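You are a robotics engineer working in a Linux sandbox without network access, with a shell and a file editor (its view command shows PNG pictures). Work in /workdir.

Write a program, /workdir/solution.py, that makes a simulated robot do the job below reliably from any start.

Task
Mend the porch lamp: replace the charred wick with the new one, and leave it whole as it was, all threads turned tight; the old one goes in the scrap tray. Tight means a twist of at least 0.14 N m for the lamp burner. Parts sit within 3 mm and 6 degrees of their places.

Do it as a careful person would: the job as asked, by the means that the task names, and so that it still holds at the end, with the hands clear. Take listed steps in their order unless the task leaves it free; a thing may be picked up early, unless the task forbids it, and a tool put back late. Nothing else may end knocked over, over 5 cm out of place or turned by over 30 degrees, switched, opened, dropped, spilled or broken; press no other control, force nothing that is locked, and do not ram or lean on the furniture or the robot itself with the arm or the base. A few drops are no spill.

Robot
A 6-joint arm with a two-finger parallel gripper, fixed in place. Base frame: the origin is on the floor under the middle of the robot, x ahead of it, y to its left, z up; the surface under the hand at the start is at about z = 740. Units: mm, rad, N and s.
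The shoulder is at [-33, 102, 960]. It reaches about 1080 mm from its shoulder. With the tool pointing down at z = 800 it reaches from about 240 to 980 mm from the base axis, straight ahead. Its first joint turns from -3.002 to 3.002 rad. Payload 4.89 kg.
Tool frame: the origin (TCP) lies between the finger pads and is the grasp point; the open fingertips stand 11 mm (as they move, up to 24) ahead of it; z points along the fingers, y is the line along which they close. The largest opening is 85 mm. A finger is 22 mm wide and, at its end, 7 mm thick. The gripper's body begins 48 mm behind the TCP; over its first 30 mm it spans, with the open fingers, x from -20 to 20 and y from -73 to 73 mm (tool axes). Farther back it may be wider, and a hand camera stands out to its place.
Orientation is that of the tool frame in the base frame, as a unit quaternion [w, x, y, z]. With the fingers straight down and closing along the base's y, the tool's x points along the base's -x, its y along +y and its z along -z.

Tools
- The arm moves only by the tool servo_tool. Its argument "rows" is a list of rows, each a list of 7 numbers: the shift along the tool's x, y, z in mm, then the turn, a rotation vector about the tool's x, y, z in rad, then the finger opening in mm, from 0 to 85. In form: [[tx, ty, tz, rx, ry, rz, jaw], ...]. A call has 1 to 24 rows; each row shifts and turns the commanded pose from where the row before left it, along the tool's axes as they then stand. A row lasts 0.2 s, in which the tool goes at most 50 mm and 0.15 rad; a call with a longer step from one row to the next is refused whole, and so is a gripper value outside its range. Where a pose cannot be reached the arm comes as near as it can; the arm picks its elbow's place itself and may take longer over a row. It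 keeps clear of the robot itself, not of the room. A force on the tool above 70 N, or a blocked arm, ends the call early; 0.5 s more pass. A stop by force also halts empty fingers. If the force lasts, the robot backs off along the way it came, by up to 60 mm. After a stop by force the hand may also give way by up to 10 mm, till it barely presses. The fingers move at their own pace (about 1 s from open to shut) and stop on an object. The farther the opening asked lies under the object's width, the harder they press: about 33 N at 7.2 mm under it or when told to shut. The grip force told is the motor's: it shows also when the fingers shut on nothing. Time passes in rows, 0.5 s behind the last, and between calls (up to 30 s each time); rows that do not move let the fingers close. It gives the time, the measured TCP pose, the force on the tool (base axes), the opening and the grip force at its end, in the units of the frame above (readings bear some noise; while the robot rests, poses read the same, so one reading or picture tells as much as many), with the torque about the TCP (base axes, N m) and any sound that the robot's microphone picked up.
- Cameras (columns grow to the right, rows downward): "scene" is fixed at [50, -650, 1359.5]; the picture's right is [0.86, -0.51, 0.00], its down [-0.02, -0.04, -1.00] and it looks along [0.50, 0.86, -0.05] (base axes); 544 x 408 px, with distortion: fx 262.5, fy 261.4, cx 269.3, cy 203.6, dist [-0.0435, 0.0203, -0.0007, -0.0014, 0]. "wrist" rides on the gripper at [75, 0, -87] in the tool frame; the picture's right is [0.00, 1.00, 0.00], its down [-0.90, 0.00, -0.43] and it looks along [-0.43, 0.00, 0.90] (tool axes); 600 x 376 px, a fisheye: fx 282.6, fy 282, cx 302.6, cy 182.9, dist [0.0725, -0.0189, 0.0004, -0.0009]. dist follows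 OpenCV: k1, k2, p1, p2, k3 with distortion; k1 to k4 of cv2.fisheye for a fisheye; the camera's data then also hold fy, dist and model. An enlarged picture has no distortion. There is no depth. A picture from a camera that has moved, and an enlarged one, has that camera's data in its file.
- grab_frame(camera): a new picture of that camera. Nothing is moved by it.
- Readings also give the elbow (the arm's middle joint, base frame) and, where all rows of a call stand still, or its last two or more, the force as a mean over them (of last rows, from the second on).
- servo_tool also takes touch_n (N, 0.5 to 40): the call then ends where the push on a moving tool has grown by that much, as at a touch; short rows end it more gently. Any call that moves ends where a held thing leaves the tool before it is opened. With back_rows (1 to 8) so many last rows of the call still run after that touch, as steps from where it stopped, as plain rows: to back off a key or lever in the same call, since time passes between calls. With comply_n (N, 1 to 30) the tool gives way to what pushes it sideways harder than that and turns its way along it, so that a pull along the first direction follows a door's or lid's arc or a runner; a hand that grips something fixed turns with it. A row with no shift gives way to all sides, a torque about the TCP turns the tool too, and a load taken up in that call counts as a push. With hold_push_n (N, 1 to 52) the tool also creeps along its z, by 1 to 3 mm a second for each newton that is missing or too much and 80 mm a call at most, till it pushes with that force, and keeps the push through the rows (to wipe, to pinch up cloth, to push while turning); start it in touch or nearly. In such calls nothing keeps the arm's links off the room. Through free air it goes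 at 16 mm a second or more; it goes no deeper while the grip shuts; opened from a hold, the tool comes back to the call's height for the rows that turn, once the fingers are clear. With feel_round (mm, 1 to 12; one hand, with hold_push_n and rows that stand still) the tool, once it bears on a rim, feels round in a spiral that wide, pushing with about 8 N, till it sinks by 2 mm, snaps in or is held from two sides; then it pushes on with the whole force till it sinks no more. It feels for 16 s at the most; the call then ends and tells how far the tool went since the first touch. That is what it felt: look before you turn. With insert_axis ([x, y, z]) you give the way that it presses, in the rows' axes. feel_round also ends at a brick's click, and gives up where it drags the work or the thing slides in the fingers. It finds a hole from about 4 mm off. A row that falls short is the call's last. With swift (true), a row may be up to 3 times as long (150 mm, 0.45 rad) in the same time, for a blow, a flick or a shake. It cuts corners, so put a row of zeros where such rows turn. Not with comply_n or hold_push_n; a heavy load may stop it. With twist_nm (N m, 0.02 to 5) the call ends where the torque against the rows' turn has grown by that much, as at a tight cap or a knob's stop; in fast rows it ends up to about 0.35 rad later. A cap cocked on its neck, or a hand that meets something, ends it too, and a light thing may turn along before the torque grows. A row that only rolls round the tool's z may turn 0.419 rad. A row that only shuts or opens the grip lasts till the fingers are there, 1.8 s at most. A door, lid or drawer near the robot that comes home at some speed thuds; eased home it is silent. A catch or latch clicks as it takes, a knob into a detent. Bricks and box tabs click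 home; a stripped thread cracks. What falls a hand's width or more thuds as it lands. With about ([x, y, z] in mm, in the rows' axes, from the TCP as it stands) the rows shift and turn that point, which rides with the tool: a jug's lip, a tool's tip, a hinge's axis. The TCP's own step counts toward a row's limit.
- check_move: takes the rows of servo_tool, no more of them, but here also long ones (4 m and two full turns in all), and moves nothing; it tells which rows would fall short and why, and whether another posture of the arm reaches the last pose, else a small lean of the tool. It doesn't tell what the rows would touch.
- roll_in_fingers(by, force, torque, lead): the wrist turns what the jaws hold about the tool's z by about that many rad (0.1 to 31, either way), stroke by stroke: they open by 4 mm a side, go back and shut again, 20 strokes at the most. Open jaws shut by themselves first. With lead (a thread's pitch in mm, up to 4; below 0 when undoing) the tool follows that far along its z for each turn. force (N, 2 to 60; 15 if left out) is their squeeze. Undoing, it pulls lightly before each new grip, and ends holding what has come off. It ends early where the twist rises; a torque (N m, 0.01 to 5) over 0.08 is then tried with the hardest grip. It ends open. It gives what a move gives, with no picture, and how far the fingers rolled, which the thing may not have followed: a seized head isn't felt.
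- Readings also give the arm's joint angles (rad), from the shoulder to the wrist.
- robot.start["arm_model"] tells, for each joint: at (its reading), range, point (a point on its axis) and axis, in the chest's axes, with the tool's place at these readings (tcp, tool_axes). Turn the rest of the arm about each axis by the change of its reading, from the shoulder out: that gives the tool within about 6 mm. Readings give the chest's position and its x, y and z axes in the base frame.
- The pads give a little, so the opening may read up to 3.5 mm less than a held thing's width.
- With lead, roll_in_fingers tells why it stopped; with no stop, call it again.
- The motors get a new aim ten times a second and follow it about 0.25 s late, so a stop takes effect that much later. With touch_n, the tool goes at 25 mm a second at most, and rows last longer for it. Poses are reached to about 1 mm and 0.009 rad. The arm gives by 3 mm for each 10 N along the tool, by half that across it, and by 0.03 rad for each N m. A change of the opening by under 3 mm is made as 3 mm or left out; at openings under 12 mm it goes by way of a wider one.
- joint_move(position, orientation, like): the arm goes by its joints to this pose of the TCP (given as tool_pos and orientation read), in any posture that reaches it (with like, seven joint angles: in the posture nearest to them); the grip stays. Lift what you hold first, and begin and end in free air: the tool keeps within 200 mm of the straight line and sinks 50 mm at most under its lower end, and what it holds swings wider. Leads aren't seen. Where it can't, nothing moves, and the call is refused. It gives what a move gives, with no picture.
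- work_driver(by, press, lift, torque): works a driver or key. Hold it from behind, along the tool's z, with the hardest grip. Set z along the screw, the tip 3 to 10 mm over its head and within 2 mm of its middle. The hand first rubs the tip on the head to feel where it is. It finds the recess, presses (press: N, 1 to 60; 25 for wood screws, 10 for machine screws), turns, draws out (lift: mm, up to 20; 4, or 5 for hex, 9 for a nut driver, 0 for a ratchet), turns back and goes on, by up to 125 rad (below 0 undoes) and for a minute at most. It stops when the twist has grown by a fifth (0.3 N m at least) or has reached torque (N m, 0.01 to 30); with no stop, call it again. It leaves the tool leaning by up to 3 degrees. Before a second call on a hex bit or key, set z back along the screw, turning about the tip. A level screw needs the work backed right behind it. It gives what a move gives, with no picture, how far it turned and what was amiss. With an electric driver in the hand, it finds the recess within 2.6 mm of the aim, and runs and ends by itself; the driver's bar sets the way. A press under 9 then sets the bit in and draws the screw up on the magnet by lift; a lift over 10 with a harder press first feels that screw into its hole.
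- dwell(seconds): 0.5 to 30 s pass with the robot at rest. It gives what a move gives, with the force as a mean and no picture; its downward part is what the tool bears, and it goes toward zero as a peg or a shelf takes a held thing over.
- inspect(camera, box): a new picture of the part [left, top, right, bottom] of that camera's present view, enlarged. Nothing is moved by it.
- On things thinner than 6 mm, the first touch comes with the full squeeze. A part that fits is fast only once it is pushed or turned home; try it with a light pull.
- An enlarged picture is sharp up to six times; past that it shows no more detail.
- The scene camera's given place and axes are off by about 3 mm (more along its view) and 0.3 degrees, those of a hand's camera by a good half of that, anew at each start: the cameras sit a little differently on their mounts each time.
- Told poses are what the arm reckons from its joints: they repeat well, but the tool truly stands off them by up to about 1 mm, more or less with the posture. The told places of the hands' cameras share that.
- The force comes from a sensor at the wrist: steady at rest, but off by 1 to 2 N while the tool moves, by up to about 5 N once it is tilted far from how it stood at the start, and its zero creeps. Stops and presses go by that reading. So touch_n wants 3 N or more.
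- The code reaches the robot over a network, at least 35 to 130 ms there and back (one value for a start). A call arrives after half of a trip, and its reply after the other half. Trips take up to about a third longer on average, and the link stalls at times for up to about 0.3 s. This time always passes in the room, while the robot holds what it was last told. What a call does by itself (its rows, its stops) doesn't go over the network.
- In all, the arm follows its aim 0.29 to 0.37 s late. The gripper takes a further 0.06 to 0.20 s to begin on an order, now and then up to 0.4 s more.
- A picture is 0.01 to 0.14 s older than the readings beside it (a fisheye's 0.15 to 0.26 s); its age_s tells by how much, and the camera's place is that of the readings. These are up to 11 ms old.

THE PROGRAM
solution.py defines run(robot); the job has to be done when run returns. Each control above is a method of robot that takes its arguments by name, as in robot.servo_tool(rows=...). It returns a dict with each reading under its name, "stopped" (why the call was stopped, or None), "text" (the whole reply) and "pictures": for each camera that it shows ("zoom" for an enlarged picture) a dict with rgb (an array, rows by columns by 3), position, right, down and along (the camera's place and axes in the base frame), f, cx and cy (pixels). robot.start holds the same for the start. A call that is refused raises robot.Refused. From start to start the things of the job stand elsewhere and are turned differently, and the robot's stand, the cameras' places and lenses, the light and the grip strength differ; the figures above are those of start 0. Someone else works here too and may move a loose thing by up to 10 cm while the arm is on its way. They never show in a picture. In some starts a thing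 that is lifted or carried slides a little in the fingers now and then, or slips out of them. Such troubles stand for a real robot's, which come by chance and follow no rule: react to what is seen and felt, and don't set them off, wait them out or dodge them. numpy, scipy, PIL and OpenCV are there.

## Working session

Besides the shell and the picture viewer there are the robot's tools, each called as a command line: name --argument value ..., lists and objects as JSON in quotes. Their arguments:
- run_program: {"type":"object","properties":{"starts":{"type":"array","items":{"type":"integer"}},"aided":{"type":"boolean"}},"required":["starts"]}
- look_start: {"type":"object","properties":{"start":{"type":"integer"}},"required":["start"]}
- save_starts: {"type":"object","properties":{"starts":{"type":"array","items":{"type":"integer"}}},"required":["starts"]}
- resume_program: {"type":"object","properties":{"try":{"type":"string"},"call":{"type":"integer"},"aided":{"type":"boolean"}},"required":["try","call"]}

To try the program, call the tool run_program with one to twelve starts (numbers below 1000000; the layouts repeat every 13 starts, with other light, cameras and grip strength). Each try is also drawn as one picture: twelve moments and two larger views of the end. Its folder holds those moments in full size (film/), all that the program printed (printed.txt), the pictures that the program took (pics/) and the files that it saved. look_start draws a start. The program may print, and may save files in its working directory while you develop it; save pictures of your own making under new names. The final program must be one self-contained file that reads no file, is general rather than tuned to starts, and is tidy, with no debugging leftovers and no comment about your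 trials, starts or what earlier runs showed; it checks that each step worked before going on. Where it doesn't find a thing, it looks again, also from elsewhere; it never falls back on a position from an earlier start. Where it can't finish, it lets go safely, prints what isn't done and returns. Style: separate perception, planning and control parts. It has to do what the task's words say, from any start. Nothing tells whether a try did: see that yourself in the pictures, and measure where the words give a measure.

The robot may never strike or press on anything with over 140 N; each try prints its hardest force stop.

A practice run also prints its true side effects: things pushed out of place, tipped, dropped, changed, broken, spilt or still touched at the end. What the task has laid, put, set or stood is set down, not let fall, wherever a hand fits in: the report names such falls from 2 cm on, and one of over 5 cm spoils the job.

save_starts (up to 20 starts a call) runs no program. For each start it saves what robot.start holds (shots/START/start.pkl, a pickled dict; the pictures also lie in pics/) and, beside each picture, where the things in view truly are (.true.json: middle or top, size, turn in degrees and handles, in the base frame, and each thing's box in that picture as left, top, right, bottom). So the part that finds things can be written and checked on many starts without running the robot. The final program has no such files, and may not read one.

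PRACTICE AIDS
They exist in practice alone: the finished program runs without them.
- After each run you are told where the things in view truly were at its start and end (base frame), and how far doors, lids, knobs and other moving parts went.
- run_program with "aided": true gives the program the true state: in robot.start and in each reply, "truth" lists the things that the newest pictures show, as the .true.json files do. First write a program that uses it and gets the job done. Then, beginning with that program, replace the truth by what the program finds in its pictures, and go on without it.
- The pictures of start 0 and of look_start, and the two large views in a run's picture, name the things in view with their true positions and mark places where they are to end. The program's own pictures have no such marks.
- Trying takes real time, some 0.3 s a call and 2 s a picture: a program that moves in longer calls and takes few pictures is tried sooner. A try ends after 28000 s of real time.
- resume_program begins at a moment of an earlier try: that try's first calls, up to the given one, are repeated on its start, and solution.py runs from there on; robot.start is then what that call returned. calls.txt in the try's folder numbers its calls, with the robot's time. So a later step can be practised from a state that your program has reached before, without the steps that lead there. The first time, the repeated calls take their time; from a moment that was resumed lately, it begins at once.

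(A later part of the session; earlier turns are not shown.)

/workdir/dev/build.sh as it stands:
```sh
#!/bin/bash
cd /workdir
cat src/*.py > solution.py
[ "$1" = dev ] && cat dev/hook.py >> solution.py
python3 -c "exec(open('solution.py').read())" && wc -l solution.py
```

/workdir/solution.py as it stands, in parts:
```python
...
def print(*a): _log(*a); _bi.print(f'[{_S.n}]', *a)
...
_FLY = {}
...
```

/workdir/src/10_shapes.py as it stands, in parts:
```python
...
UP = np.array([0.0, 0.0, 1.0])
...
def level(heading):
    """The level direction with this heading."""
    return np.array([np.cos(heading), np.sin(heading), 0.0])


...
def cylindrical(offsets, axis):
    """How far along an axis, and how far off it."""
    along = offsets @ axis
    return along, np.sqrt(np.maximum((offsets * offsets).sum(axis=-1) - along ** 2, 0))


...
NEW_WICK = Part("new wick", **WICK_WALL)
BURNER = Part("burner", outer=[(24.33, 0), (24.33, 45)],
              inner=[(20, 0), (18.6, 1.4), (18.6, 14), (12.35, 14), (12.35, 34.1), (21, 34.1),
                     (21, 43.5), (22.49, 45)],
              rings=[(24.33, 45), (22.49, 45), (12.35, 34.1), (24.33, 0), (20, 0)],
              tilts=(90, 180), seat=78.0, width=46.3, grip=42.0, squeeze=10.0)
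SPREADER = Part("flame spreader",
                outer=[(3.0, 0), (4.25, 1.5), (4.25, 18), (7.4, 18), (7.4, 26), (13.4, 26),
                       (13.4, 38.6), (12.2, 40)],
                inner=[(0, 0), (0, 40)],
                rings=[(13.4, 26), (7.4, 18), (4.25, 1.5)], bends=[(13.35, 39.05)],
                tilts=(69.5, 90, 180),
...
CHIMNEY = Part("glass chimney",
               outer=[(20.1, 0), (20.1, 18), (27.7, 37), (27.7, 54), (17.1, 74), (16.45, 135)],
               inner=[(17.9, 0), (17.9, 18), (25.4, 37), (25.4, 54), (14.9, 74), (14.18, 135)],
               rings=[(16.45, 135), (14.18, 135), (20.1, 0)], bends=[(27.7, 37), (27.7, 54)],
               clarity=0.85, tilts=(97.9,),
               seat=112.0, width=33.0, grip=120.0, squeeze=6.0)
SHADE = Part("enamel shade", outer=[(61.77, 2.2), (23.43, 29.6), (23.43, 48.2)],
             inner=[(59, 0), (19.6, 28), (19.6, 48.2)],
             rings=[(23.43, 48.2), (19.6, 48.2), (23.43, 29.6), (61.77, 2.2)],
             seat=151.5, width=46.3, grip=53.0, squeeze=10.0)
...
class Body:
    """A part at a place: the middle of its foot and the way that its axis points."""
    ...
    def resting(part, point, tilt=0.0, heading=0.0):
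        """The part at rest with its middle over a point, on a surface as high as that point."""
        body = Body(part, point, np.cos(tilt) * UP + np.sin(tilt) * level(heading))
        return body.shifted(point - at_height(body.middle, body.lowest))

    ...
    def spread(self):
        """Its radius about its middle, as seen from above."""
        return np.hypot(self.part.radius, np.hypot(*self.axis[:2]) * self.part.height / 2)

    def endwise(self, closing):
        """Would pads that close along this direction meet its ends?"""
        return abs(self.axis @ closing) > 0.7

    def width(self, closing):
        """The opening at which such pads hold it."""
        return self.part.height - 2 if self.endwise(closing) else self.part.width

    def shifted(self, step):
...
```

```bash
cd /workdir && cat src/40_control.py; cat dev/hook.py
```

```text
# ======================================================================================
# Control: the arm, the jaws and the hand camera
# ======================================================================================

STILL = [0.0] * 6


class Arm:
    """Moves the hand in base coordinates and keeps track of what it holds.

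    Rows count from the commanded pose, which a load parts from the measured one; so both are kept.
    """

    def __init__(self, robot):
        self.robot = robot
        self.workspace = Workspace(robot.start)
        self.jaw = MAX_OPENING
        self.load = None                  # the held body, in tool axes
        self.mount_error = np.zeros(3)
        self._read(robot.start)
        self.aim_pos, self.aim_rot = self.pos, self.rot
        self._lens = robot.start["pictures"]["wrist"]
        self._camera_axes = camera_axes(self._lens) @ self.rot

    def _read(self, reply):
        self.pos = np.array(reply["tool_pos"], float)
        self.rot = Rotation.from_quat(np.roll(reply["orientation"], -1)).as_matrix()
        self.gap = float(reply["finger_gap"])
        self.force = np.array(reply.get("mean force", reply["wrist_force"]), float)
        self.twist = float(reply["moment"][2])

    @property
    def hand(self):
        return Hand(self.pos, self.rot, self.gap)

    @property
    def angles(self):
        return self.workspace.angles(self.aim_pos, self.aim_rot)

    @property
    def held(self):
        return Body(self.load.part, self.pos + self.rot @ self.load.foot, self.rot @ self.load.axis)

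    def hold(self, body):
        self.load = Body(body.part, (body.foot - self.pos) @ self.rot, body.axis @ self.rot)

    def hang(self, rot=None):
        """How far the fingers or their load reach below the TCP with the hand turned so."""
        rot = self.rot if rot is None else rot
        lows = [Hand(np.zeros(3), rot, min(self.gap, self.jaw)).lowest]
        if self.load:
            lows.append(self.load.turned(rot, np.zeros(3)).lowest)
        return -min(lows)

    def _servo(self, rows, **options):
        """Run rows; tells why they were stopped, if they were."""
        for first in range(0, len(rows), 24):
            batch = np.array(rows[first:first + 24], float)
            with_jaw = [[*row, self.jaw] for row in batch.tolist()]
            reply = self.robot.servo_tool(rows=with_jaw, **options)
            self._read(reply)
            for row in batch:
                self.aim_pos = self.aim_pos + self.aim_rot @ row[:3]
                self.aim_rot = self.aim_rot @ turn(row[3:])
            if reply["stopped"] or "hold_push_n" in options:
                self.aim_pos, self.aim_rot = self.pos, self.rot
            if self.load and self.gap < self.jaw + 2:
                lost = self.held
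                self.release()
                raise Slipped(lost)
            if reply["stopped"]:
                return reply["stopped"]
        return None

    def _rows(self, pos, rot, step):
        start, end = self.angles, self.workspace.angles(pos, rot)
        way = pos - self.aim_pos
        count = int(max(np.linalg.norm(way) / step, np.linalg.norm(end - start) / 0.13)) + 1
        rots = [tool_down(*angles) for angles in np.linspace(start, end, count + 1)]
        return [[*(way / count @ before), *Rotation.from_matrix(before.T @ after).as_rotvec()]
                for before, after in zip(rots, rots[1:])]

    def move(self, pos, rot=None, step=35.0):
        """Go straight through free air."""
        rot = self.aim_rot if rot is None else rot
        for _ in range(2):
            stopped = self._servo(self._rows(pos, rot, step) + [STILL])
            miss = np.linalg.norm(pos - self.pos)
            if stopped:
                raise Trouble(f"the hand was stopped on its way: {stopped}")
            share = 0.3 if miss < 1.2 else 1.0
            self.aim_pos = pos + share * (self.pos - pos)
            self.aim_rot = rot @ turn(share * Rotation.from_matrix(rot.T @ self.rot).as_rotvec())
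            if miss < 1.2:
                return
        if miss > 6:
            raise Trouble("a place is out of reach")

    def rise(self, z):
        if z > self.aim_pos[2] + 1:
            self.move(self.workspace.clamp(at_height(self.aim_pos, z), self.aim_rot), step=20)

    def strain(self, shift):
        """Shift the aim whether or not the hand can follow; tells the force."""
        self._servo([[*(shift @ self.aim_rot), 0.0, 0.0, 0.0], STILL, STILL, STILL])
        return self.force

    def feel(self, pos, step, force):
        """Go straight, slowly, until something is touched; tells whether it was."""
        start, rot = self.aim_pos, self.aim_rot
        touched = self._servo(self._rows(pos, rot, step), touch_n=force) is not None
        if touched:
            way = unit(pos - start)
            self.aim_pos, self.aim_rot = start + way * (way @ (self.pos - start)), rot
        return touched

    def feel_round(self, width):
        """Press down lightly and feel round for the way in."""
        self._servo([STILL] * 3, hold_push_n=8.0, feel_round=width,
                    insert_axis=(-UP @ self.rot).tolist())

    def rest(self):
        """Stand still, for a steady reading of the force."""
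        self._servo([STILL] * 3)
        return self.force

    def set_jaw(self, opening):
        self.load, self.jaw = None, float(np.clip(opening, 0, MAX_OPENING))
        self._servo([STILL] * 2)

    def grip(self, body):
        part, width = body.part, body.width(self.rot[:, 1])
        self.set_jaw(width - part.squeeze)
        if not -3 < self.gap - width < 4:
            self.set_jaw(width + 22)
            raise Trouble(f"the jaws did not close on the {part.name}")
        self.hold(body.shifted(-self.hand.off_centre(body) * self.rot[:, 1]))

    def release(self):
        self.set_jaw(self.held.width(self.rot[:, 1]) + 18)

    def roll(self, angle, lead=0.0, step=0.3, **options):
        """Turn about the tool's axis and advance by lead for each turn; tells of a stop."""
        count = int(abs(angle) / step) + 1
        row = [0.0, 0.0, lead * angle / (2 * np.pi * count), 0.0, 0.0, angle / count]
        return self._servo([row] * count, **options) is not None

    def look(self):
        self.rest()
        picture = self.robot.grab_frame(camera="wrist")["pictures"]["wrist"]
        return View(picture, self.hand, self.mount_error)

    def zoom(self, point, radius):
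        """An enlarged picture of what lies within radius of a point."""
        self.rest()
        axes = self._camera_axes @ self.rot.T
        ahead = axes @ (point - self.pos - self.rot @ (Hand.CAMERA + self.mount_error))
        size = np.array(self._lens["rgb"].shape[1::-1])
        half = np.clip(self._lens["f"] * np.arctan2(radius, np.linalg.norm(ahead)), 45, 165)
        centre = np.clip(lens(self._lens, ahead), half, size - half)
        box = [int(edge) for edge in (*(centre - half), *(centre + half))]
        picture = self.robot.inspect(camera="wrist", box=box)["pictures"]["zoom"]
        return View(picture, self.hand, self.mount_error)


# ---------------- DEV HOOK ----------------
import pickle as _pk, time as _tm, traceback as _tb, builtins as _bi
np.set_printoptions(precision=2, suppress=True, linewidth=200)
_run = run
_LOG = []
_F = open('log.txt', 'w')
def _log(*a): _bi.print(*a, file=_F, flush=True)
def print(*a): _log(*a); _bi.print(f'[{_S.n}]', *a)
_JOB = None; _LINES = set()
_INJECT = {}; _SEEN = {}; _HELD = {}
class _Spy:
    def __init__(s, r): s.r = r; s.start = r.start; s.Refused = r.Refused; s.n = 0; s.truth = None; s.inject = None
    def __getattr__(s, name):
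        def call(**kw):
            if s.inject and name == 'servo_tool':
                o = s.inject(s, kw)
                if o: return o
            return s.raw(name, **kw)
        return call
    def raw(s, name, **kw):
        o = getattr(s.r, name)(**kw); s.n += 1
        for t in o.get('truth') or []:
            if 'centre' not in t: continue
            old = _SEEN.get(t['name']); _SEEN[t['name']] = (t['centre'], s.n)
            if old and apart(old[0], t['centre']) > 15 and old[1] > _HELD.get(t['name'].replace('lamp ', ''), -9) + 3: print('MOVED', t['name'], old, t['centre'])
        if _JOB and _JOB.arm.load: _HELD[_JOB.arm.load.part.name] = s.n + 1
        if 'left the tool' in (o.get('stopped') or ''): print('LOST at', o['tool_pos'], 'foot', _JOB.arm.held.lowest if _JOB.arm.load else '', 'dz', np.array(kw['rows'])[:, :3].sum(0).round())
        for l in o['text'].split('\n'):
            if any(w in l.lower() for w in ('thud', 'crack', 'click', 'heard', 'sound', 'microph')): print('HEARD', l[:200])
        if name == 'servo_tool':
            rows = np.array(kw['rows']); opt = {k: v for k, v in kw.items() if k != 'rows'}
            _log(f"   {s.n:3d} t{o['time']:.0f} n{len(rows)} d{rows[:, :3].sum(0).round(1)} r{rows[:, 5].sum():.2f} j{rows[-1, 6]:.0f} {opt or ''} -> {o['tool_pos']} F{o.get('mean force', o['wrist_force'])} Mz{o['moment'][2]} g{o['finger_gap']}/{o['gripper_force']} {(o['stopped'] or '')[:60]}",
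                 *[l for l in o['text'].split('\n') if 'sound' in l or 'out of reach' in l])
        else:
            s.truth = o.get('truth'); _log(f"   {s.n:3d} {name} {kw.get('box', '')}")
        return o
def _wrap(name):
    f = globals()[name]
    def g(view, *a, **k):
        t = _tm.process_time(); r = f(view, *a, **k)
        if isinstance(r, Sighting):
            b = r.body; tr = [x for x in (_S.truth or []) if x['name'] in (b.part.name, 'lamp ' + b.part.name)]
            slide = ''
            if name == 'find_in_hand':
                d = (b.foot - a[0].foot) @ view.hand.rot; sw = np.linalg.norm(np.cross(b.axis, a[0].axis))
                slide = f"tool {((b.foot - view.hand.pos) @ view.hand.rot)} moved {d} swing {sw:.3f}"
                if np.linalg.norm(d) > 3.5 or sw > .04 or r.score < .7: print(f'SLIDE? {b.part.name} {slide} sup {r.support:.2f}')
            _log(f"  * {name} {b.part.name} mid {b.middle} foot_z {b.foot[2]:.1f} ax {b.axis.round(3).tolist()} sup {r.support:.2f} view {r.in_view:.2f} ({_tm.process_time() - t:.1f}s)",
                  slide, f"TRUE {tr[0]['centre']} yaw {tr[0]['yaw']} tilt {tr[0]['tilt']}" if tr else '')
            _LOG.append(dict(n=_S.n, fn=name, pic={k: v for k, v in view.picture.items() if k != 'rgb'}, hand=(view.hand.pos, view.hand.rot, view.hand.gap), mount=view.mount_error, part=b.part.name, foot=b.foot, axis=b.axis, sup=r.support, in_view=r.in_view, truth=_S.truth,
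                             guess=(a[0].foot, a[0].axis) if isinstance(a[0], Body) else None))
        else: _log('  *', name, r if not isinstance(r, Body) else r.axis)
        return r
    globals()[name] = g
for _n in ('find_upright', 'find_fallen', 'find_in_hand', 'find_mount_error', 'foot_first'): _wrap(_n)
def _trace(name):
    f = getattr(Job, name)
    def g(self, *a, **k):
        global _JOB
        _JOB = self
        _log('#', name, *[x.name if isinstance(x, Part) else x.part.name if isinstance(x, Body) else x if isinstance(x, np.ndarray) else '' for x in a]); r = f(self, *a, **k)
        if name == 'sight_tray': _log('  * tray', self.world.tray.centre, self.world.tray.length, self.world.tray.breadth, [x['centre'] for x in (_S.truth or []) if x['name'] == 'scrap tray'])
        return r
    setattr(Job, name, g)
for _n in ('take_off', 'scrap', 'put_on', 'pick', 'set_down', 'turn_over', 'quarter_turn', 'insert', 'unscrew', 'tighten', 'search_table', 'search_tray', 'sight_tray', 'calibrate'): _trace(_n)
_look = Arm.look
def _look2(self):
    v = _look(self)
    _LOG.append(dict(n=_S.n, fn='look', pic={k: x for k, x in v.picture.items() if k != 'rgb'}, hand=(v.hand.pos, v.hand.rot, v.hand.gap), mount=v.mount_error, sup=0, truth=_S.truth,
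                     bodies=[(b.part.name, b.foot, b.axis) for b in _JOB.world.bodies()] if _JOB and _JOB.world else []))
    return v
Arm.look = _look2
_FLY = {}
def _setup_fly(s):
    todo = {k: list(v) for k, v in _FLY.items()}
    def inject(s, kw):
        if not _JOB or not _JOB.arm.load: return
        arm = _JOB.arm; name = arm.load.part.name; rows = np.array(kw['rows'])
        if not todo.get(name) or len(kw) > 1 or np.linalg.norm(rows[:, :2].sum(0)) < 150: return
        f = todo[name].pop(0)
        if f is None: return
        k = max(0, int(f * len(rows)) - 1); rows = rows[:k + 4]; rows[k:, 6] = arm.load.part.width + 15
        print('FLY', name, f, 'foot', arm.held.lowest)
        s.raw('servo_tool', rows=rows.tolist())
        o = s.raw('servo_tool', rows=[[0] * 6 + [arm.jaw]] * 3)
        o['stopped'] = 'injected'
        return o
    s.inject = inject
_NEAR = {}
_turn_over = Job.turn_over
def _turn_over2(self, body):
    if body.part.name not in _NEAR or not body.lying: return _turn_over(self, body)
    d, side = _NEAR.pop(body.part.name); ws = self.workspace; print('NEAR', body.part.name, d)
    bearing = ws.bearing(body.middle); along = np.arctan2(body.axis[1], body.axis[0]) - bearing
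    t = min((wrap(along + np.pi / 2), wrap(along - np.pi / 2)), key=abs)
    self.reach_round(body, grasp_at(body, bearing + t, 0.0)); self.arm.grip(body); self.lift()
    h = ws.bearing(self.world.font.foot) + side
    self.set_down(self.world.font.foot - d * level(h), h)
Job.turn_over = _turn_over2
_plan = plan_grasp
def plan_grasp(world, ws, body, lean):
    h = _plan(world, ws, body, lean)
    if body.lying: print('GRASP', body.part.name, 'endwise' if body.endwise(h.rot[:, 1]) else 'sidewise', 'clear %.0f' % world.clearance(h, body.part), 'from lamp %.0f' % apart(body.middle, world.font.foot))
    return h
def _setup(s):
    if _FLY: return _setup_fly(s)
    if not _INJECT: return
    todo = dict(_INJECT)
    def inject(s, kw):
        if not _JOB or not _JOB.arm.load: return
        arm = _JOB.arm; name = arm.load.part.name
        if name not in todo or 'touch_n' not in kw or np.array(kw['rows'])[:, 2].sum() < 20: return
        if apart(arm.pos, _JOB.world.font.foot) < 100: return
        tilt, ang = todo.pop(name); n = int(abs(tilt) / .14) + 1
        r = np.array([np.cos(ang), np.sin(ang), 0]) * tilt / n
        print('INJECT', name, tilt, ang)
        s.raw('servo_tool', rows=[[0, 0, 0, *r, arm.jaw]] * n)
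        if tilt > 1.2:
            R = arm.rot @ turn(r * n); dz = max(arm.pos[2] - 740 - 75, 1); s.raw('servo_tool', rows=[[*(-UP * dz / 6 @ R), 0, 0, 0, arm.jaw]] * 6)
        s.raw('servo_tool', rows=[[0] * 6 + [85]] * 3)
        if tilt > 1.2: s.raw('servo_tool', rows=[[*(UP * 25 @ R), 0, 0, 0, 85]] * 4)
        s.raw('servo_tool', rows=[[0, 0, -20 / n, *-r, 85] for _ in range(n)] + [[0, 0, -30, 0, 0, 0, 85]] * 2)
        o = s.raw('servo_tool', rows=[[0] * 6 + [arm.jaw]] * 3)
        o['stopped'] = 'injected'
        return o
    s.inject = inject
def run(robot):
    global _S
    _S = _Spy(robot); _setup(_S)
    try: _run(_S)
    except Exception: print(_tb.format_exc())
    _pk.dump(_LOG, open('log.pkl', 'wb'))
```

```bash
cd /workdir && cat src/50_job.py
```

```text
# ======================================================================================
# The job
# ======================================================================================

# Where the hand goes for wide views: how far aside, how far from the shoulder, and its lean.
LOOKOUTS = ((0.0, 495, 0.3), (0.4, 495, 0.3), (0.0, 560, 0.0), (-0.4, 495, 0.3))
STROKE = np.radians(300)    # as far as the last joint turns in one go
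BITE = 0.10                 # N m at the wrist: the burner begins to bear on its seat
TIGHT = 0.32                # N m at the wrist, which reads more than the thread keeps


def is_tight(twists):
    """The twist has reached its mark, or stays firm while the whole lamp begins to turn."""
    return twists[-1] > TIGHT or min(twists[-6:]) > 0.65 * TIGHT


class Job:
    def __init__(self, robot):
        self.arm = Arm(robot)
        self.workspace = self.arm.workspace
        self.setbacks = (Trouble, robot.Refused)
        self.world = None
        self.layout = None

    # ---- getting about ----

    def safe_height(self, start, end, rot):
        ceiling = self.world.ceiling(start, end, 85) if self.world else TABLE_Z + 270
        return ceiling + 10 + self.arm.hang(rot)

    def travel(self, pos, rot, jaw=None):
        """Up, across over everything on the way, and down."""
        arm = self.arm
        height = max(self.safe_height(arm.pos, pos, turned) for turned in (arm.aim_rot, rot))
        arm.rise(height)
        if jaw is not None:
            arm.jaw = jaw
        above = self.workspace.clamp(at_height(pos, max(height, pos[2])), rot)
        arm.move(above, rot)
        if np.linalg.norm(above - pos) > 0.5:
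            arm.move(pos, rot, step=20)

    def go_above(self, pos, turned=0.0, jaw=None):
        """Bring the hand, pointing down, as near to a place as it reaches."""
        lean = 0.0 if turned else self.workspace.lean_for(pos)
        rot = tool_down(self.workspace.bearing(pos) + turned, lean)
        self.travel(self.workspace.clamp(pos, rot), rot, jaw)

    def hover(self, body, turned=0.0):
        """Bring the open hand above a body, to look at it."""
        height = max(self.world.ceiling(body.middle, body.middle, 85), body.highest)
        self.go_above(at_height(body.middle, height + 36), turned, jaw=MAX_OPENING)

    def overviews(self, toward):
        """Wide views of the table from one place after another."""
        bearing = self.workspace.bearing(toward)
        for aside, radius, lean in LOOKOUTS:
            self.travel(self.workspace.polar(bearing + aside, radius, TABLE_Z + 455),
                        tool_down(bearing + aside, lean))
            yield self.arm.look()

    # ---- finding things ----

    def survey(self):
        """Find the lamp, the tray, the new wick and the free part of the table."""
        self.world = None
        self.world = world = World(self.find_lamp())
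        self.calibrate()
        lamp = world.font.foot
        table = TableMap(next(self.overviews(lamp)), lamp, 650)
        world.tray = self.search_tray()
        wick = next(self.search_table(NEW_WICK, lamp), None)
        if wick is None:
            raise Trouble("the new wick was not found")
        world.note(wick)
        self.layout = Layout(table, world, self.workspace)
        return True

    def find_lamp(self):
        for view in self.overviews(self.arm.pos):
            for lead in filter(self.workspace.covers, shade_leads(view)):
                sighting = find_shade(self.arm.zoom(lead + SHADE.seat * UP, 120), lead, 45)
                if sighting.score > SURE:
                    return at_height(sighting.body.foot, TABLE_Z)
        raise Trouble("the lamp was not found")

    def calibrate(self):
        """Look at the shade from three sides, to learn how the camera sits on the hand."""
        world, views, tops = self.world, [], []
        for turned in (0.0, 1.9, -1.9):
            shade = world.places[SHADE]
            self.hover(shade, turned)
            views.append(self.arm.zoom(shade.middle, 85 if turned else 100))
            sighting = find_shade(views[-1], shade.foot, 18 if turned else 36)
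            if sighting.score < SURE:
                raise Trouble("the lamp is not where it was")
            tops.append(sighting.body.top)
            if not turned:
                world.move_lamp(sighting.body.foot)
        self.arm.mount_error = find_mount_error(views, tops, shade.top[2])

    def search_tray(self):
        lamp = self.world.font.foot
        for view in self.overviews(lamp):
            for tray in TableMap(view, lamp, 650).tray_leads():
                if self.workspace.covers(tray.centre):
                    return tray
        raise Trouble("the scrap tray was not found")

    def sight_tray(self):
        """Look from close by where the tray is now."""
        arm, centre = self.arm, self.world.tray.centre
        self.go_above(centre + 220 * UP)
        leads = TableMap(arm.look(), centre, 220, [arm.held] if arm.load else []).tray_leads()
        self.world.tray = leads[0] if leads else self.search_tray()

    def search_table(self, part, near):
        """What might be this part, in one wide view after another."""
        world, lamp = self.world, self.world.font.foot
        for view in self.overviews(lamp):
            leads = TableMap(view, lamp, 650, world.bodies(part)).part_leads(part)
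            leads = [lead for lead in sorted(leads, key=lambda lead: apart(lead, near))
                     if self.workspace.covers(lead) and not world.is_taken(lead, part)]
            sightings = []
            for lead in (*leads[:6], world.tray.centre):
                sightings.append(self.recognise(Body(part, lead), 36))
                if sightings[-1].score > 0.75:
                    break
            for sighting in sorted(sightings, key=lambda sighting: -sighting.score)[:2]:
                if sighting.score > LIKELY:
                    yield sighting.body

    def recognise(self, guess, half):
        """Look, from where the hand is, for a part within half of where it is guessed to be."""
        part, world = guess.part, self.world
        view = self.arm.zoom(guess.middle, max(part.radius, 0.35 * part.height) + half + 5)
        blockers = [body for body in world.bodies(part) if apart(body.middle, guess.middle) < 200]
        if self.arm.load:
            blockers.append(self.arm.held)
        if part is FONT:
            return find_upright(view, guess, half, blockers)
        if world.on_lamp(guess):
            rises = np.arange(0, 11, 2.0) if part is BURNER and half < 40 else (0.0,)
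            return find_upright(view, world.seated(part), half, blockers, rises)
        found = find_loose(view, part, guess.middle, half, blockers)
        return replace(found, support=0.0) if world.is_taken(found.body.middle, part) else found

    def guesses(self, last):
        """Where a part may be: where it was, near there, or anywhere on the table."""
        yield last
        sighting = self.recognise(last, 126)
        if sighting.score > LIKELY:
            yield sighting.body
        yield from self.search_table(last.part, last.middle)

    def locate(self, part):
        """Go and look from close by where a part is now."""
        last = self.world.places[part]
        for guess in self.guesses(last):
            self.world.note(guess)
            self.hover(guess)
            sighting = self.recognise(guess, 18)
            if sighting.score > SURE:
                self.world.note(sighting.body)
                return sighting.body
            self.world.note(last)
        raise Trouble(f"the {part.name} was not found")

    def check_load(self):
        """Look how the held part sits between the pads; tells whether that was seen."""
        held = self.arm.held
        view = self.arm.zoom(held.middle, max(held.part.radius, 0.35 * held.part.height) + 22)
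        sighting = find_in_hand(view, held)
        if sighting.score > SURE:
            self.arm.hold(sighting.body)
        return sighting.score > SURE

    # ---- taking and setting down ----

    def reach_round(self, body, hand):
        """Come down with the open fingers on both sides of a part."""
        above = at_height(hand.pos, self.safe_height(hand.pos, hand.pos, hand.rot) + 2)
        self.travel(self.workspace.clamp(above, hand.rot), hand.rot, hand.gap)
        if self.arm.feel(hand.pos, 4.0, 6.0) and self.arm.pos[2] > hand.pos[2] + 3:
            self.world.blocked.append(hand)
            raise Trouble(f"something is in the way of the {body.part.name}")

    def lift(self):
        """Raise the held part clear of what it stood on; put it back if it sticks or slides."""
        arm, part = self.arm, self.arm.load.part
        self.world.places.pop(part, None)
        floor, bite = arm.held.lowest, arm.hand.bite(arm.held)
        ceiling = self.world.ceiling(arm.pos, arm.pos, 0)
        for _ in range(3):
            clear = at_height(arm.pos, ceiling + 10 + arm.hang())
            if clear[2] > arm.pos[2] + 1 and arm.feel(clear, 4.0, 9.0):
                break
            self.check_load()
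            if arm.hand.bite(arm.held) < 0.4 * bite:
                break
            if arm.held.lowest > ceiling + 5:
                return
        self.lower(floor, allowed=part.height)
        raise Trouble(f"the {part.name} could not be lifted")

    def pick(self, body, *bound_for):
        """Take a part, with as much lean as it needs to be lifted here and lowered there."""
        height = max(self.world.ceiling(body.middle, body.middle, 0), body.highest) + 15
        lean = max(self.workspace.lean_for(place + body.part.grip * UP)
                   for place in (at_height(body.middle, height), *bound_for))
        self.reach_round(body, plan_grasp(self.world, self.workspace, body, lean))
        self.arm.grip(body)
        self.lift()

    def let_go(self):
        arm = self.arm
        body = self.world.places[arm.load.part] = arm.held
        arm.release()
        arm.rise(body.highest + 10 + arm.hang())

    def rests_below(self, z):
        """Is the held part down below this height? If it seems not, it may only have slid."""
        return self.arm.held.lowest < z or self.check_load() and self.arm.held.lowest < z

    def lower(self, floor, allowed=4.0):
        """Lower the held part until it rests, at most allowed above that floor, and let go."""
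        arm = self.arm
        down = at_height(arm.aim_pos, floor + arm.hang())
        if arm.pos[2] > down[2] + 55:
            arm.move(down + 45 * UP, step=20)
        touched = arm.pos[2] > down[2] + 8 and arm.feel(down + 5 * UP, 3.0, 4.0)
        touched = touched or arm.feel(down - 12 * UP, 1.0, 3.5)
        if not (touched and self.rests_below(floor + allowed)):
            self.layout.taken.append(arm.held.middle)
            raise Trouble(f"the {arm.load.part.name} does not come to rest as it should")
        self.let_go()

    def set_down(self, spot, heading=None):
        """Carry the held part to a spot and set it down there."""
        arm = self.arm
        heading = self.workspace.bearing(spot) if heading is None else heading
        above = at_height(spot, self.world.ceiling(spot, spot, 85) + 20)
        self.travel(*resting_pose(arm.load, above, heading))
        self.check_load()
        arm.move(*resting_pose(arm.load, above, heading))
        self.lower(spot[2])

    def free_hand(self):
        """Be rid of what a failed try has left in the hand."""
        if self.arm.load and self.arm.load.part in self.world.places:    # not lifted yet
            self.arm.release()
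        elif self.arm.load:
            self.set_down(self.layout.spot())

    def turn_over(self, body):
        """One move toward standing a part up: to the site, foot outward, then a quarter turn."""
        site = self.layout.turning_site(body.part)
        bearing = self.workspace.bearing(site)
        lane = bearing + Layout.LANE_HEADING
        skew = wrap(np.arctan2(-body.axis[1], -body.axis[0]) - lane) if body.lying else 0.0
        if apart(body.middle, site) < 40 and abs(skew) < 0.3:
            self.quarter_turn(body, lane + skew)
        else:
            self.pick(body)
            middle = np.mean(HEADING_RANGE)
            turned = middle + wrap(self.arm.angles[0] - skew - bearing - middle) if skew else 0.0
            self.set_down(site, bearing + np.clip(turned, *HEADING_RANGE))

    def quarter_turn(self, body, heading):
        """Take a part with the fingers leaning out, and set it down with them leaning in."""
        arm = self.arm
        self.reach_round(body, grasp_at(body, heading, np.pi / 6))
        arm.grip(body)
        self.lift()
        arm.rise(TABLE_Z + body.part.height + 25)
        rot = tool_down(heading, -np.pi / 3)
        goal = UP if body.lying else -level(heading)
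        arm.move(arm.pos, turn_between(rot @ arm.load.axis, goal) @ rot)
        self.lower(TABLE_Z)
        arm.move(arm.pos + 40 * UP, tool_down(heading))

    # ---- at the lamp ----

    def over_lamp(self, gap):
        lamp = self.world.font.foot
        return at_height(lamp, self.world.ceiling(lamp, lamp, 0) + gap)

    def sight_lamp(self):
        """With a part in hand, stop beside the lamp and look where its top is."""
        arm, world = self.arm, self.world
        for _ in range(3):
            above = self.over_lamp(14)
            radius, bearing = apart(above, self.workspace.shoulder), self.workspace.bearing(above)
            aside = (arm.load.part.radius + 50) / radius
            beside = self.workspace.polar(bearing - aside, radius, above[2])
            self.travel(*resting_pose(arm.load, beside, bearing))
            sightings = (self.recognise(landmark, half)
                         for half in (12, 126) for landmark in world.landmarks())
            sighting = next((each for each in sightings if each.score > SURE), None)
            if sighting:
                world.move_lamp(sighting.body.foot)
                if apart(sighting.body.foot, above) < 15:
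                    return
        raise Trouble("the lamp is not to be seen where it was")

    def insert(self):
        """Lower the held part onto the lamp's axis, down to its seat or its thread."""
        arm, part = self.arm, self.arm.load.part
        self.sight_lamp()
        entry, seat = self.over_lamp(9), self.world.seated(part).foot[2]
        for _ in range(2):
            self.check_load()
            arm.move(*resting_pose(arm.load, entry, self.workspace.bearing(entry)), step=20)
        bottom = arm.aim_pos[2] + seat - entry[2] - 8
        allowed = 4 * THREAD_PITCH + 1.5 if part is BURNER else 2.5
        for _ in range(3):
            if not arm.feel(at_height(arm.aim_pos, bottom), 2.0 if part is SHADE else 1.2, 5.0):
                break
            if self.rests_below(seat + allowed):
                return self.let_go()
            arm.feel_round(2.5)
        self.lift()
        raise Trouble(f"the {part.name} did not go down to its seat")

    def grip_burner(self, burner, turned):
        """Close on the burner, square on its axis; tells the readings of the empty hand."""
        arm = self.arm
        hand = grasp_at(burner, self.workspace.bearing(burner.foot) + turned, 0.0)
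        if np.linalg.norm(hand.pos - arm.pos) > 8:
            self.reach_round(burner, hand)
        else:
            arm.roll(arm.angles[0] - self.workspace.angles(hand.pos, hand.rot)[0], step=0.4)
        arm.move(hand.pos, hand.rot)
        free = arm.rest(), arm.twist
        arm.grip(burner)
        return free

    def end_stroke(self, burner):
        """Open on the burner, which has stayed on the lamp's axis."""
        burner = Body(BURNER, at_height(burner.foot, self.arm.held.foot[2]))
        self.world.places[BURNER] = burner
        self.arm.release()
        return burner

    def pulls_free(self, free_force):
        """Pull lightly; tells whether the burner came along. If not, a slight pull stays on."""
        for _ in range(4):
            if (free_force - self.arm.strain(1.2 * UP))[2] > 3.5:
                self.arm.strain(-1.2 * UP)
                return False
        return True

    def unscrew(self, burner):
        """Undo the burner stroke by stroke until a light pull lifts it."""
        for _ in range(9):
            seated = burner.foot[2] < self.world.seated(BURNER).foot[2] + 1.5
            free_force, _ = self.grip_burner(burner, HEADING_RANGE[0] + 0.03)
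            if self.pulls_free(free_force):
                return self.lift()
            self.arm.roll(-STROKE, THREAD_PITCH + 1, twist_nm=1.0 if seated else 0.2)
            if self.pulls_free(free_force):
                return self.lift()
            burner = self.end_stroke(burner)
        raise Trouble("the burner does not come off its thread")

    def screw_stroke(self, burner, twists):
        """One stroke down the thread: briskly while it runs free, in small steps once it bites."""
        arm = self.arm
        _, free_twist = self.grip_burner(burner, HEADING_RANGE[0] + 0.03 + STROKE)
        last_heading, stopped = arm.angles[0] - STROKE, False
        for _ in range(40):
            left = arm.angles[0] - last_heading
            if left < 0.05 or is_tight(twists):
                break
            if stopped or twists[-1] > BITE:
                stopped = arm.roll(0.04, THREAD_PITCH)
            else:
                stopped = arm.roll(min(left, STROKE / 2), step=0.11, hold_push_n=5.0, twist_nm=BITE)
            twists.append(abs(arm.twist - free_twist))
        return self.end_stroke(burner)

    def tighten(self, burner):
        """Run the burner down its thread and pull it tight; if it binds, take it off again."""
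        twists = [0.0]
        for _ in range(9):
            burner = self.screw_stroke(burner, twists)
            if is_tight(twists):
                if burner.foot[2] < self.world.seated(BURNER).foot[2] + 3:
                    return
                self.unscrew(burner)
                break
        raise Trouble("the burner did not run down its thread")

    # ---- the steps: each one looks, acts if need be, and tells whether it found the work done ----

    def take_off(self, part):
        body = self.locate(part)
        if not self.world.on_lamp(body):
            return True
        if part is BURNER:
            self.unscrew(body)
        else:
            self.pick(body)
        self.set_down(self.layout.spot())
        return False

    def scrap(self, part):
        world = self.world
        body = self.locate(part)
        if not world.on_lamp(body):
            self.sight_tray()
            if world.in_tray(body):
                return True
            body = self.locate(part)
        self.pick(body, world.tray.centre + 50 * UP)
        self.sight_tray()
        self.set_down(world.tray.centre + TRAY_FLOOR * UP)
        return False

    def put_on(self, part):
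        body = self.locate(part)
        if self.world.on_lamp(body):
            if part is BURNER:
                self.tighten(body)
            return True
        if body.upright:
            self.pick(body, self.over_lamp(20))
            self.insert()
        else:
            self.turn_over(body)
        return False

    def persist(self, step, *parts):
        """Repeat a step until a look shows it done; tells whether it came to that."""
        failures = 0
        for _ in range(16):
            try:
                self.free_hand()
                if step(*parts):
                    return True
            except self.setbacks as setback:
                print(f"Setback: {setback}.")
                if isinstance(setback, Slipped):
                    self.world.note_slip(setback.body)
                failures += 1
                if failures == 6:
                    break
        return False

    def withdraw(self):
        """Empty the hand and take it clear of the table."""
        self.free_hand()
        bearing = self.workspace.bearing(self.arm.pos)
        self.go_above(self.workspace.polar(bearing, 520, TABLE_Z + 400))
        return True


def run(robot):
    job = Job(robot)
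    steps = [("find the lamp, the new wick and the scrap tray", job.survey)]
    steps += [(f"take off the {part.name}", job.take_off, part) for part in STACK[::-1]]
    steps += [("put the charred wick in the scrap tray", job.scrap, OLD_WICK)]
    steps += [(f"fit the {part.name}", job.put_on, part) for part in (NEW_WICK, *STACK)]
    while steps and job.persist(*steps[0][1:]):
        steps.pop(0)
    job.persist(job.withdraw)
    if steps:
        print("Not done: " + "; ".join(step[0] for step in steps) + ".")
    else:
        print("The lamp is mended.")
```

```bash
cd /workdir && python3 - <<'EOF'
p='src/10_shapes.py'
s=open(p).read()
old=s[s.index("    @property\n    def lowest(self):\n        return self.foot[2] + (self.part.outer"):s.index("    @property\n    def spread(self):")]
new='''    def extent(self, way):
        """How far it reaches from its foot in this direction."""
        return (self.part.outer @ cylindrical(way, self.axis)[::-1]).max()

    @property
    def lowest(self):
        return self.foot[2] - self.extent(-UP)

    @property
    def highest(self):
        return self.foot[2] + self.extent(UP)

'''
s=s.replace(old,new)
s=s.replace('''        return self.part.height - 2 if self.endwise(closing) else self.part.width
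''','''        if self.endwise(closing):
            return self.extent(closing) + self.extent(-closing) - 1.5
        return self.part.width
''')
open(p,'w').write(s)
EOF
sh dev/build.sh && python3 - <<'EOF'
exec(open('/workdir/solution.py').read())
import importlib.util
old={}
exec(open('/workdir/dev/final_candidate.py').read(), old)
for part,name in ((SPREADER,'SPREADER'),(BURNER,'BURNER'),(NEW_WICK,'NEW_WICK'),(CHIMNEY,'CHIMNEY'),(SHADE,'SHADE')):
    for t in (0.0,*part.tilts):
        b=Body.resting(part,np.array([1,2,740.]),t,0.3); o=old['Body'].resting(old[name],np.array([1,2,740.]),t,0.3)
        print(name, round(t,2), round(b.lowest,3), round(o.lowest,3), round(b.highest,3), round(o.highest,3), round(b.width(level(0.3)),1), round(b.width(level(0.3+np.pi/2)),1))
EOF
sh dev/build.sh dev && cat >> solution.py <<'EOF'
_FLY.update({'burner':[.05], 'flame spreader':[.05]})
EOF
```

```text
1591 solution.py
SPREADER 0.0 740.0 740.0 780.0 780.0 26.5 26.5
SPREADER 1.21 740.0 740.0 769.525 769.525 41.3 26.5
SPREADER 1.57 740.0 740.0 766.8 766.8 38.5 26.5
SPREADER 3.14 740.0 740.0 780.0 780.0 26.5 26.5
BURNER 0.0 740.0 740.0 785.0 785.0 46.3 46.3
BURNER 1.57 740.0 740.0 788.66 788.66 43.5 46.3
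BURNER 3.14 740.0 740.0 785.0 785.0 46.3 46.3
NEW_WICK 0.0 740.0 740.0 781.8 781.8 21.1 21.1
NEW_WICK 1.57 740.0 740.0 762.84 762.84 40.3 21.1
NEW_WICK 3.14 740.0 740.0 781.8 781.8 21.1 21.1
CHIMNEY 0.0 740.0 740.0 875.0 875.0 33.0 33.0
CHIMNEY 1.71 740.0 740.0 797.211 797.211 137.2 33.0
SHADE 0.0 740.0 740.0 786.0 786.0 46.3 46.3
1725 solution.py
```

run_program --starts '[273,277,285,281]' --aided true

```text
start 273: the program ran to its end; ended at 733 s after 478 calls; force stops 0; side effects: wl spreader on the floor; picture: runs/035_start273/film.png
truly, at the start (base frame, mm): lamp font middle [437.0, 567.0, 798.0], turned 22.0 degrees; new wick middle [407.0, 835.0, 751.0], turned 136.0 degrees; glass chimney middle [437.0, 567.0, 920.0], turned 22.0 degrees; enamel shade middle [437.0, 567.0, 916.0], turned 22.0 degrees; lamp burner middle [437.0, 567.0, 841.0], turned 22.0 degrees; scrap tray inside top [726.0, 400.0, 744.0], turned -50.0 degrees; wick board middle [329.0, 792.0, 751.0], turned -44.0 degrees
truly, at the end (base frame, mm): lamp font middle [437.0, 567.0, 798.0], turned 22.0 degrees; new wick middle [407.0, 835.0, 751.0], turned 136.0 degrees; flame spreader middle [321.0, 373.0, 15.0], turned -59.0 degrees; glass chimney middle [77.0, 736.0, 807.0], turned 54.0 degrees; enamel shade middle [237.0, 646.0, 764.0], turned 40.0 degrees; lamp burner middle [437.0, 567.0, 841.0], turned 22.0 degrees; charred wick middle [437.0, 567.0, 839.0], turned 22.0 degrees; scrap tray inside top [726.0, 400.0, 744.0], turned -50.0 degrees
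[83] FLY flame spreader 0.05 foot 873.0161557555518
[85] HEARD heard: thud
[86] Setback: the flame spreader slipped out of the fingers.
[166] Setback: the flame spreader was not found.
[246] Setback: the flame spreader was not found.
[324] Setback: the flame spreader was not found.
[402] Setback: the flame spreader was not found.
[477] Setback: the flame spreader was not found.
[478] Not done: take off the flame spreader; take off the burner; put the charred wick in the scrap tray; fit the new wick; fit the burner; fit the flame spreader; fit the glass chimney; fit the enamel shade.

start 277: the program ran to its end; ended at 756 s after 450 calls; force stops 0; side effects: none; picture: runs/035_start277/film.png
truly, at the start (base frame, mm): lamp font middle [648.0, 569.0, 798.0], turned -60.0 degrees; new wick middle [418.0, 814.0, 751.0], turned 147.0 degrees; glass chimney middle [648.0, 569.0, 920.0], turned -60.0 degrees; enamel shade middle [648.0, 569.0, 916.0], turned -60.0 degrees; lamp burner middle [648.0, 569.0, 841.0], turned -60.0 degrees; scrap tray inside top [800.0, 381.0, 744.0], turned -47.0 degrees
truly, at the end (base frame, mm): lamp font middle [648.0, 568.0, 798.0], turned -60.0 degrees; flame spreader middle [649.0, 569.0, 858.0], turned -20.0 degrees; glass chimney middle [649.0, 569.0, 920.0], turned -62.0 degrees; enamel shade middle [649.0, 569.0, 915.0], turned -57.0 degrees; lamp burner middle [648.0, 568.0, 841.0], turned -81.0 degrees; charred wick middle [808.0, 378.0, 765.0], turned -73.0 degrees; scrap tray inside top [804.0, 377.0, 744.0], turned -44.0 degrees
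[82] FLY flame spreader 0.05 foot 872.1152359099291
[85] Setback: the flame spreader slipped out of the fingers.
[148] FLY burner 0.05 foot 885.9269936410749
[149] HEARD heard: thud
[151] Setback: the burner slipped out of the fingers.
[193] GRASP new wick sidewise clear 198 from lamp 335
[322] GRASP flame spreader sidewise clear 22 from lamp 197
[392] LOST at [668.5, 230.0, 1001.6] foot 779.4651627163123 dz [   0.    0. -108.]
[393] Setback: the glass chimney slipped out of the fingers.
[450] The lamp is mended.

start 285: the program ran to its end; ended at 771 s after 499 calls; force stops 0; side effects: none; picture: runs/035_start285/film.png
truly, at the start (base frame, mm): lamp font middle [595.0, 608.0, 798.0], turned -70.0 degrees; new wick middle [265.0, 759.0, 751.0], turned -40.0 degrees; glass chimney middle [595.0, 608.0, 920.0], turned -70.0 degrees; enamel shade middle [595.0, 608.0, 916.0], turned -70.0 degrees; lamp burner middle [595.0, 608.0, 841.0], turned -70.0 degrees; charred wick middle [595.0, 608.0, 839.0], turned -70.0 degrees; scrap tray inside top [730.0, 409.0, 744.0], turned -34.0 degrees
truly, at the end (base frame, mm): lamp font middle [595.0, 608.0, 798.0], turned -70.0 degrees; new wick middle [265.0, 759.0, 751.0], turned -40.0 degrees; flame spreader middle [594.0, 608.0, 858.0], turned -74.0 degrees; glass chimney middle [525.0, 399.0, 807.0], turned -78.0 degrees; enamel shade middle [393.0, 529.0, 764.0], turned -61.0 degrees; lamp burner middle [595.0, 608.0, 841.0], turned -70.0 degrees; charred wick middle [595.0, 608.0, 839.0], turned -70.0 degrees; scrap tray inside top [730.0, 409.0, 744.0], turned -34.0 degrees
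truly, parts that move: right fifth garden window turns from 0 (shut) to 70 (open) degrees: 0 at the start, 0 to 0 on the way, 0 at the end
[88] FLY flame spreader 0.05 foot 872.7141106865021
[91] Setback: the flame spreader slipped out of the fingers.
[166] Setback: the flame spreader was not found.
[255] Setback: the flame spreader was not found.
[335] Setback: the flame spreader was not found.
[416] Setback: the flame spreader was not found.
[498] Setback: the flame spreader was not found.
[499] Not done: take off the flame spreader; take off the burner; put the charred wick in the scrap tray; fit the new wick; fit the burner; fit the flame spreader; fit the glass chimney; fit the enamel shade.

start 281: the program ran to its end; ended at 621 s after 377 calls; force stops 0; side effects: none; picture: runs/035_start281/film.png
truly, at the start (base frame, mm): lamp font middle [650.0, 555.0, 798.0], turned -42.0 degrees; new wick middle [529.0, 758.0, 761.0], turned -20.0 degrees; glass chimney middle [650.0, 555.0, 920.0], turned -42.0 degrees; enamel shade middle [650.0, 555.0, 916.0], turned -42.0 degrees; lamp burner middle [650.0, 555.0, 841.0], turned -42.0 degrees; scrap tray inside top [812.0, 424.0, 744.0], turned -43.0 degrees
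truly, at the end (base frame, mm): lamp font middle [650.0, 554.0, 798.0], turned -42.0 degrees; new wick middle [529.0, 758.0, 761.0], turned -20.0 degrees; flame spreader middle [503.0, 586.0, 760.0], turned 172.0 degrees; glass chimney middle [732.0, 226.0, 807.0], turned -66.0 degrees; enamel shade middle [592.0, 346.0, 764.0], turned -57.0 degrees; lamp burner middle [650.0, 554.0, 850.0], turned 72.0 degrees; charred wick middle [650.0, 555.0, 839.0], turned -43.0 degrees; scrap tray inside top [812.0, 424.0, 744.0], turned -43.0 degrees
truly, parts that move: right fifth garden window turns from 0 (shut) to 70 (open) degrees: 0 at the start, 0 to 0 on the way, 0 at the end
[82] FLY flame spreader 0.05 foot 872.3722113724971
[83] HEARD heard: thud
[85] Setback: the flame spreader slipped out of the fingers.
[138] LOST at [650.5, 555.0, 901.7] foot 834.9687969712536 dz [  0.  -0. -35.]
[139] Setback: the burner slipped out of the fingers.
[156] FLY burner 0.05 foot 869.8793745903278
[159] Setback: the burner slipped out of the fingers.
[349] Setback: the charred wick was not found.
[354] Setback: something is in the way of the charred wick.
[360] Setback: a place is out of reach.
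[365] LOST at [649.0, 557.2, 894.4] foot  dz [ 0.  0. 13.]
[365] Setback: the hand was stopped on its way: stopped in row 13: the held thing left the tool; the commanded pose is now the measured one.
[370] Setback: a place is out of reach.
[375] LOST at [648.1, 556.8, 894.4] foot  dz [ 0. -0. 13.]
[375] Setback: the hand was stopped on its way: stopped in row 12: the held thing left the tool; the commanded pose is now the measured one.
[377] Not done: put the charred wick in the scrap tray; fit the new wick; fit the burner; fit the flame spreader; fit the glass chimney; fit the enamel shade.
```

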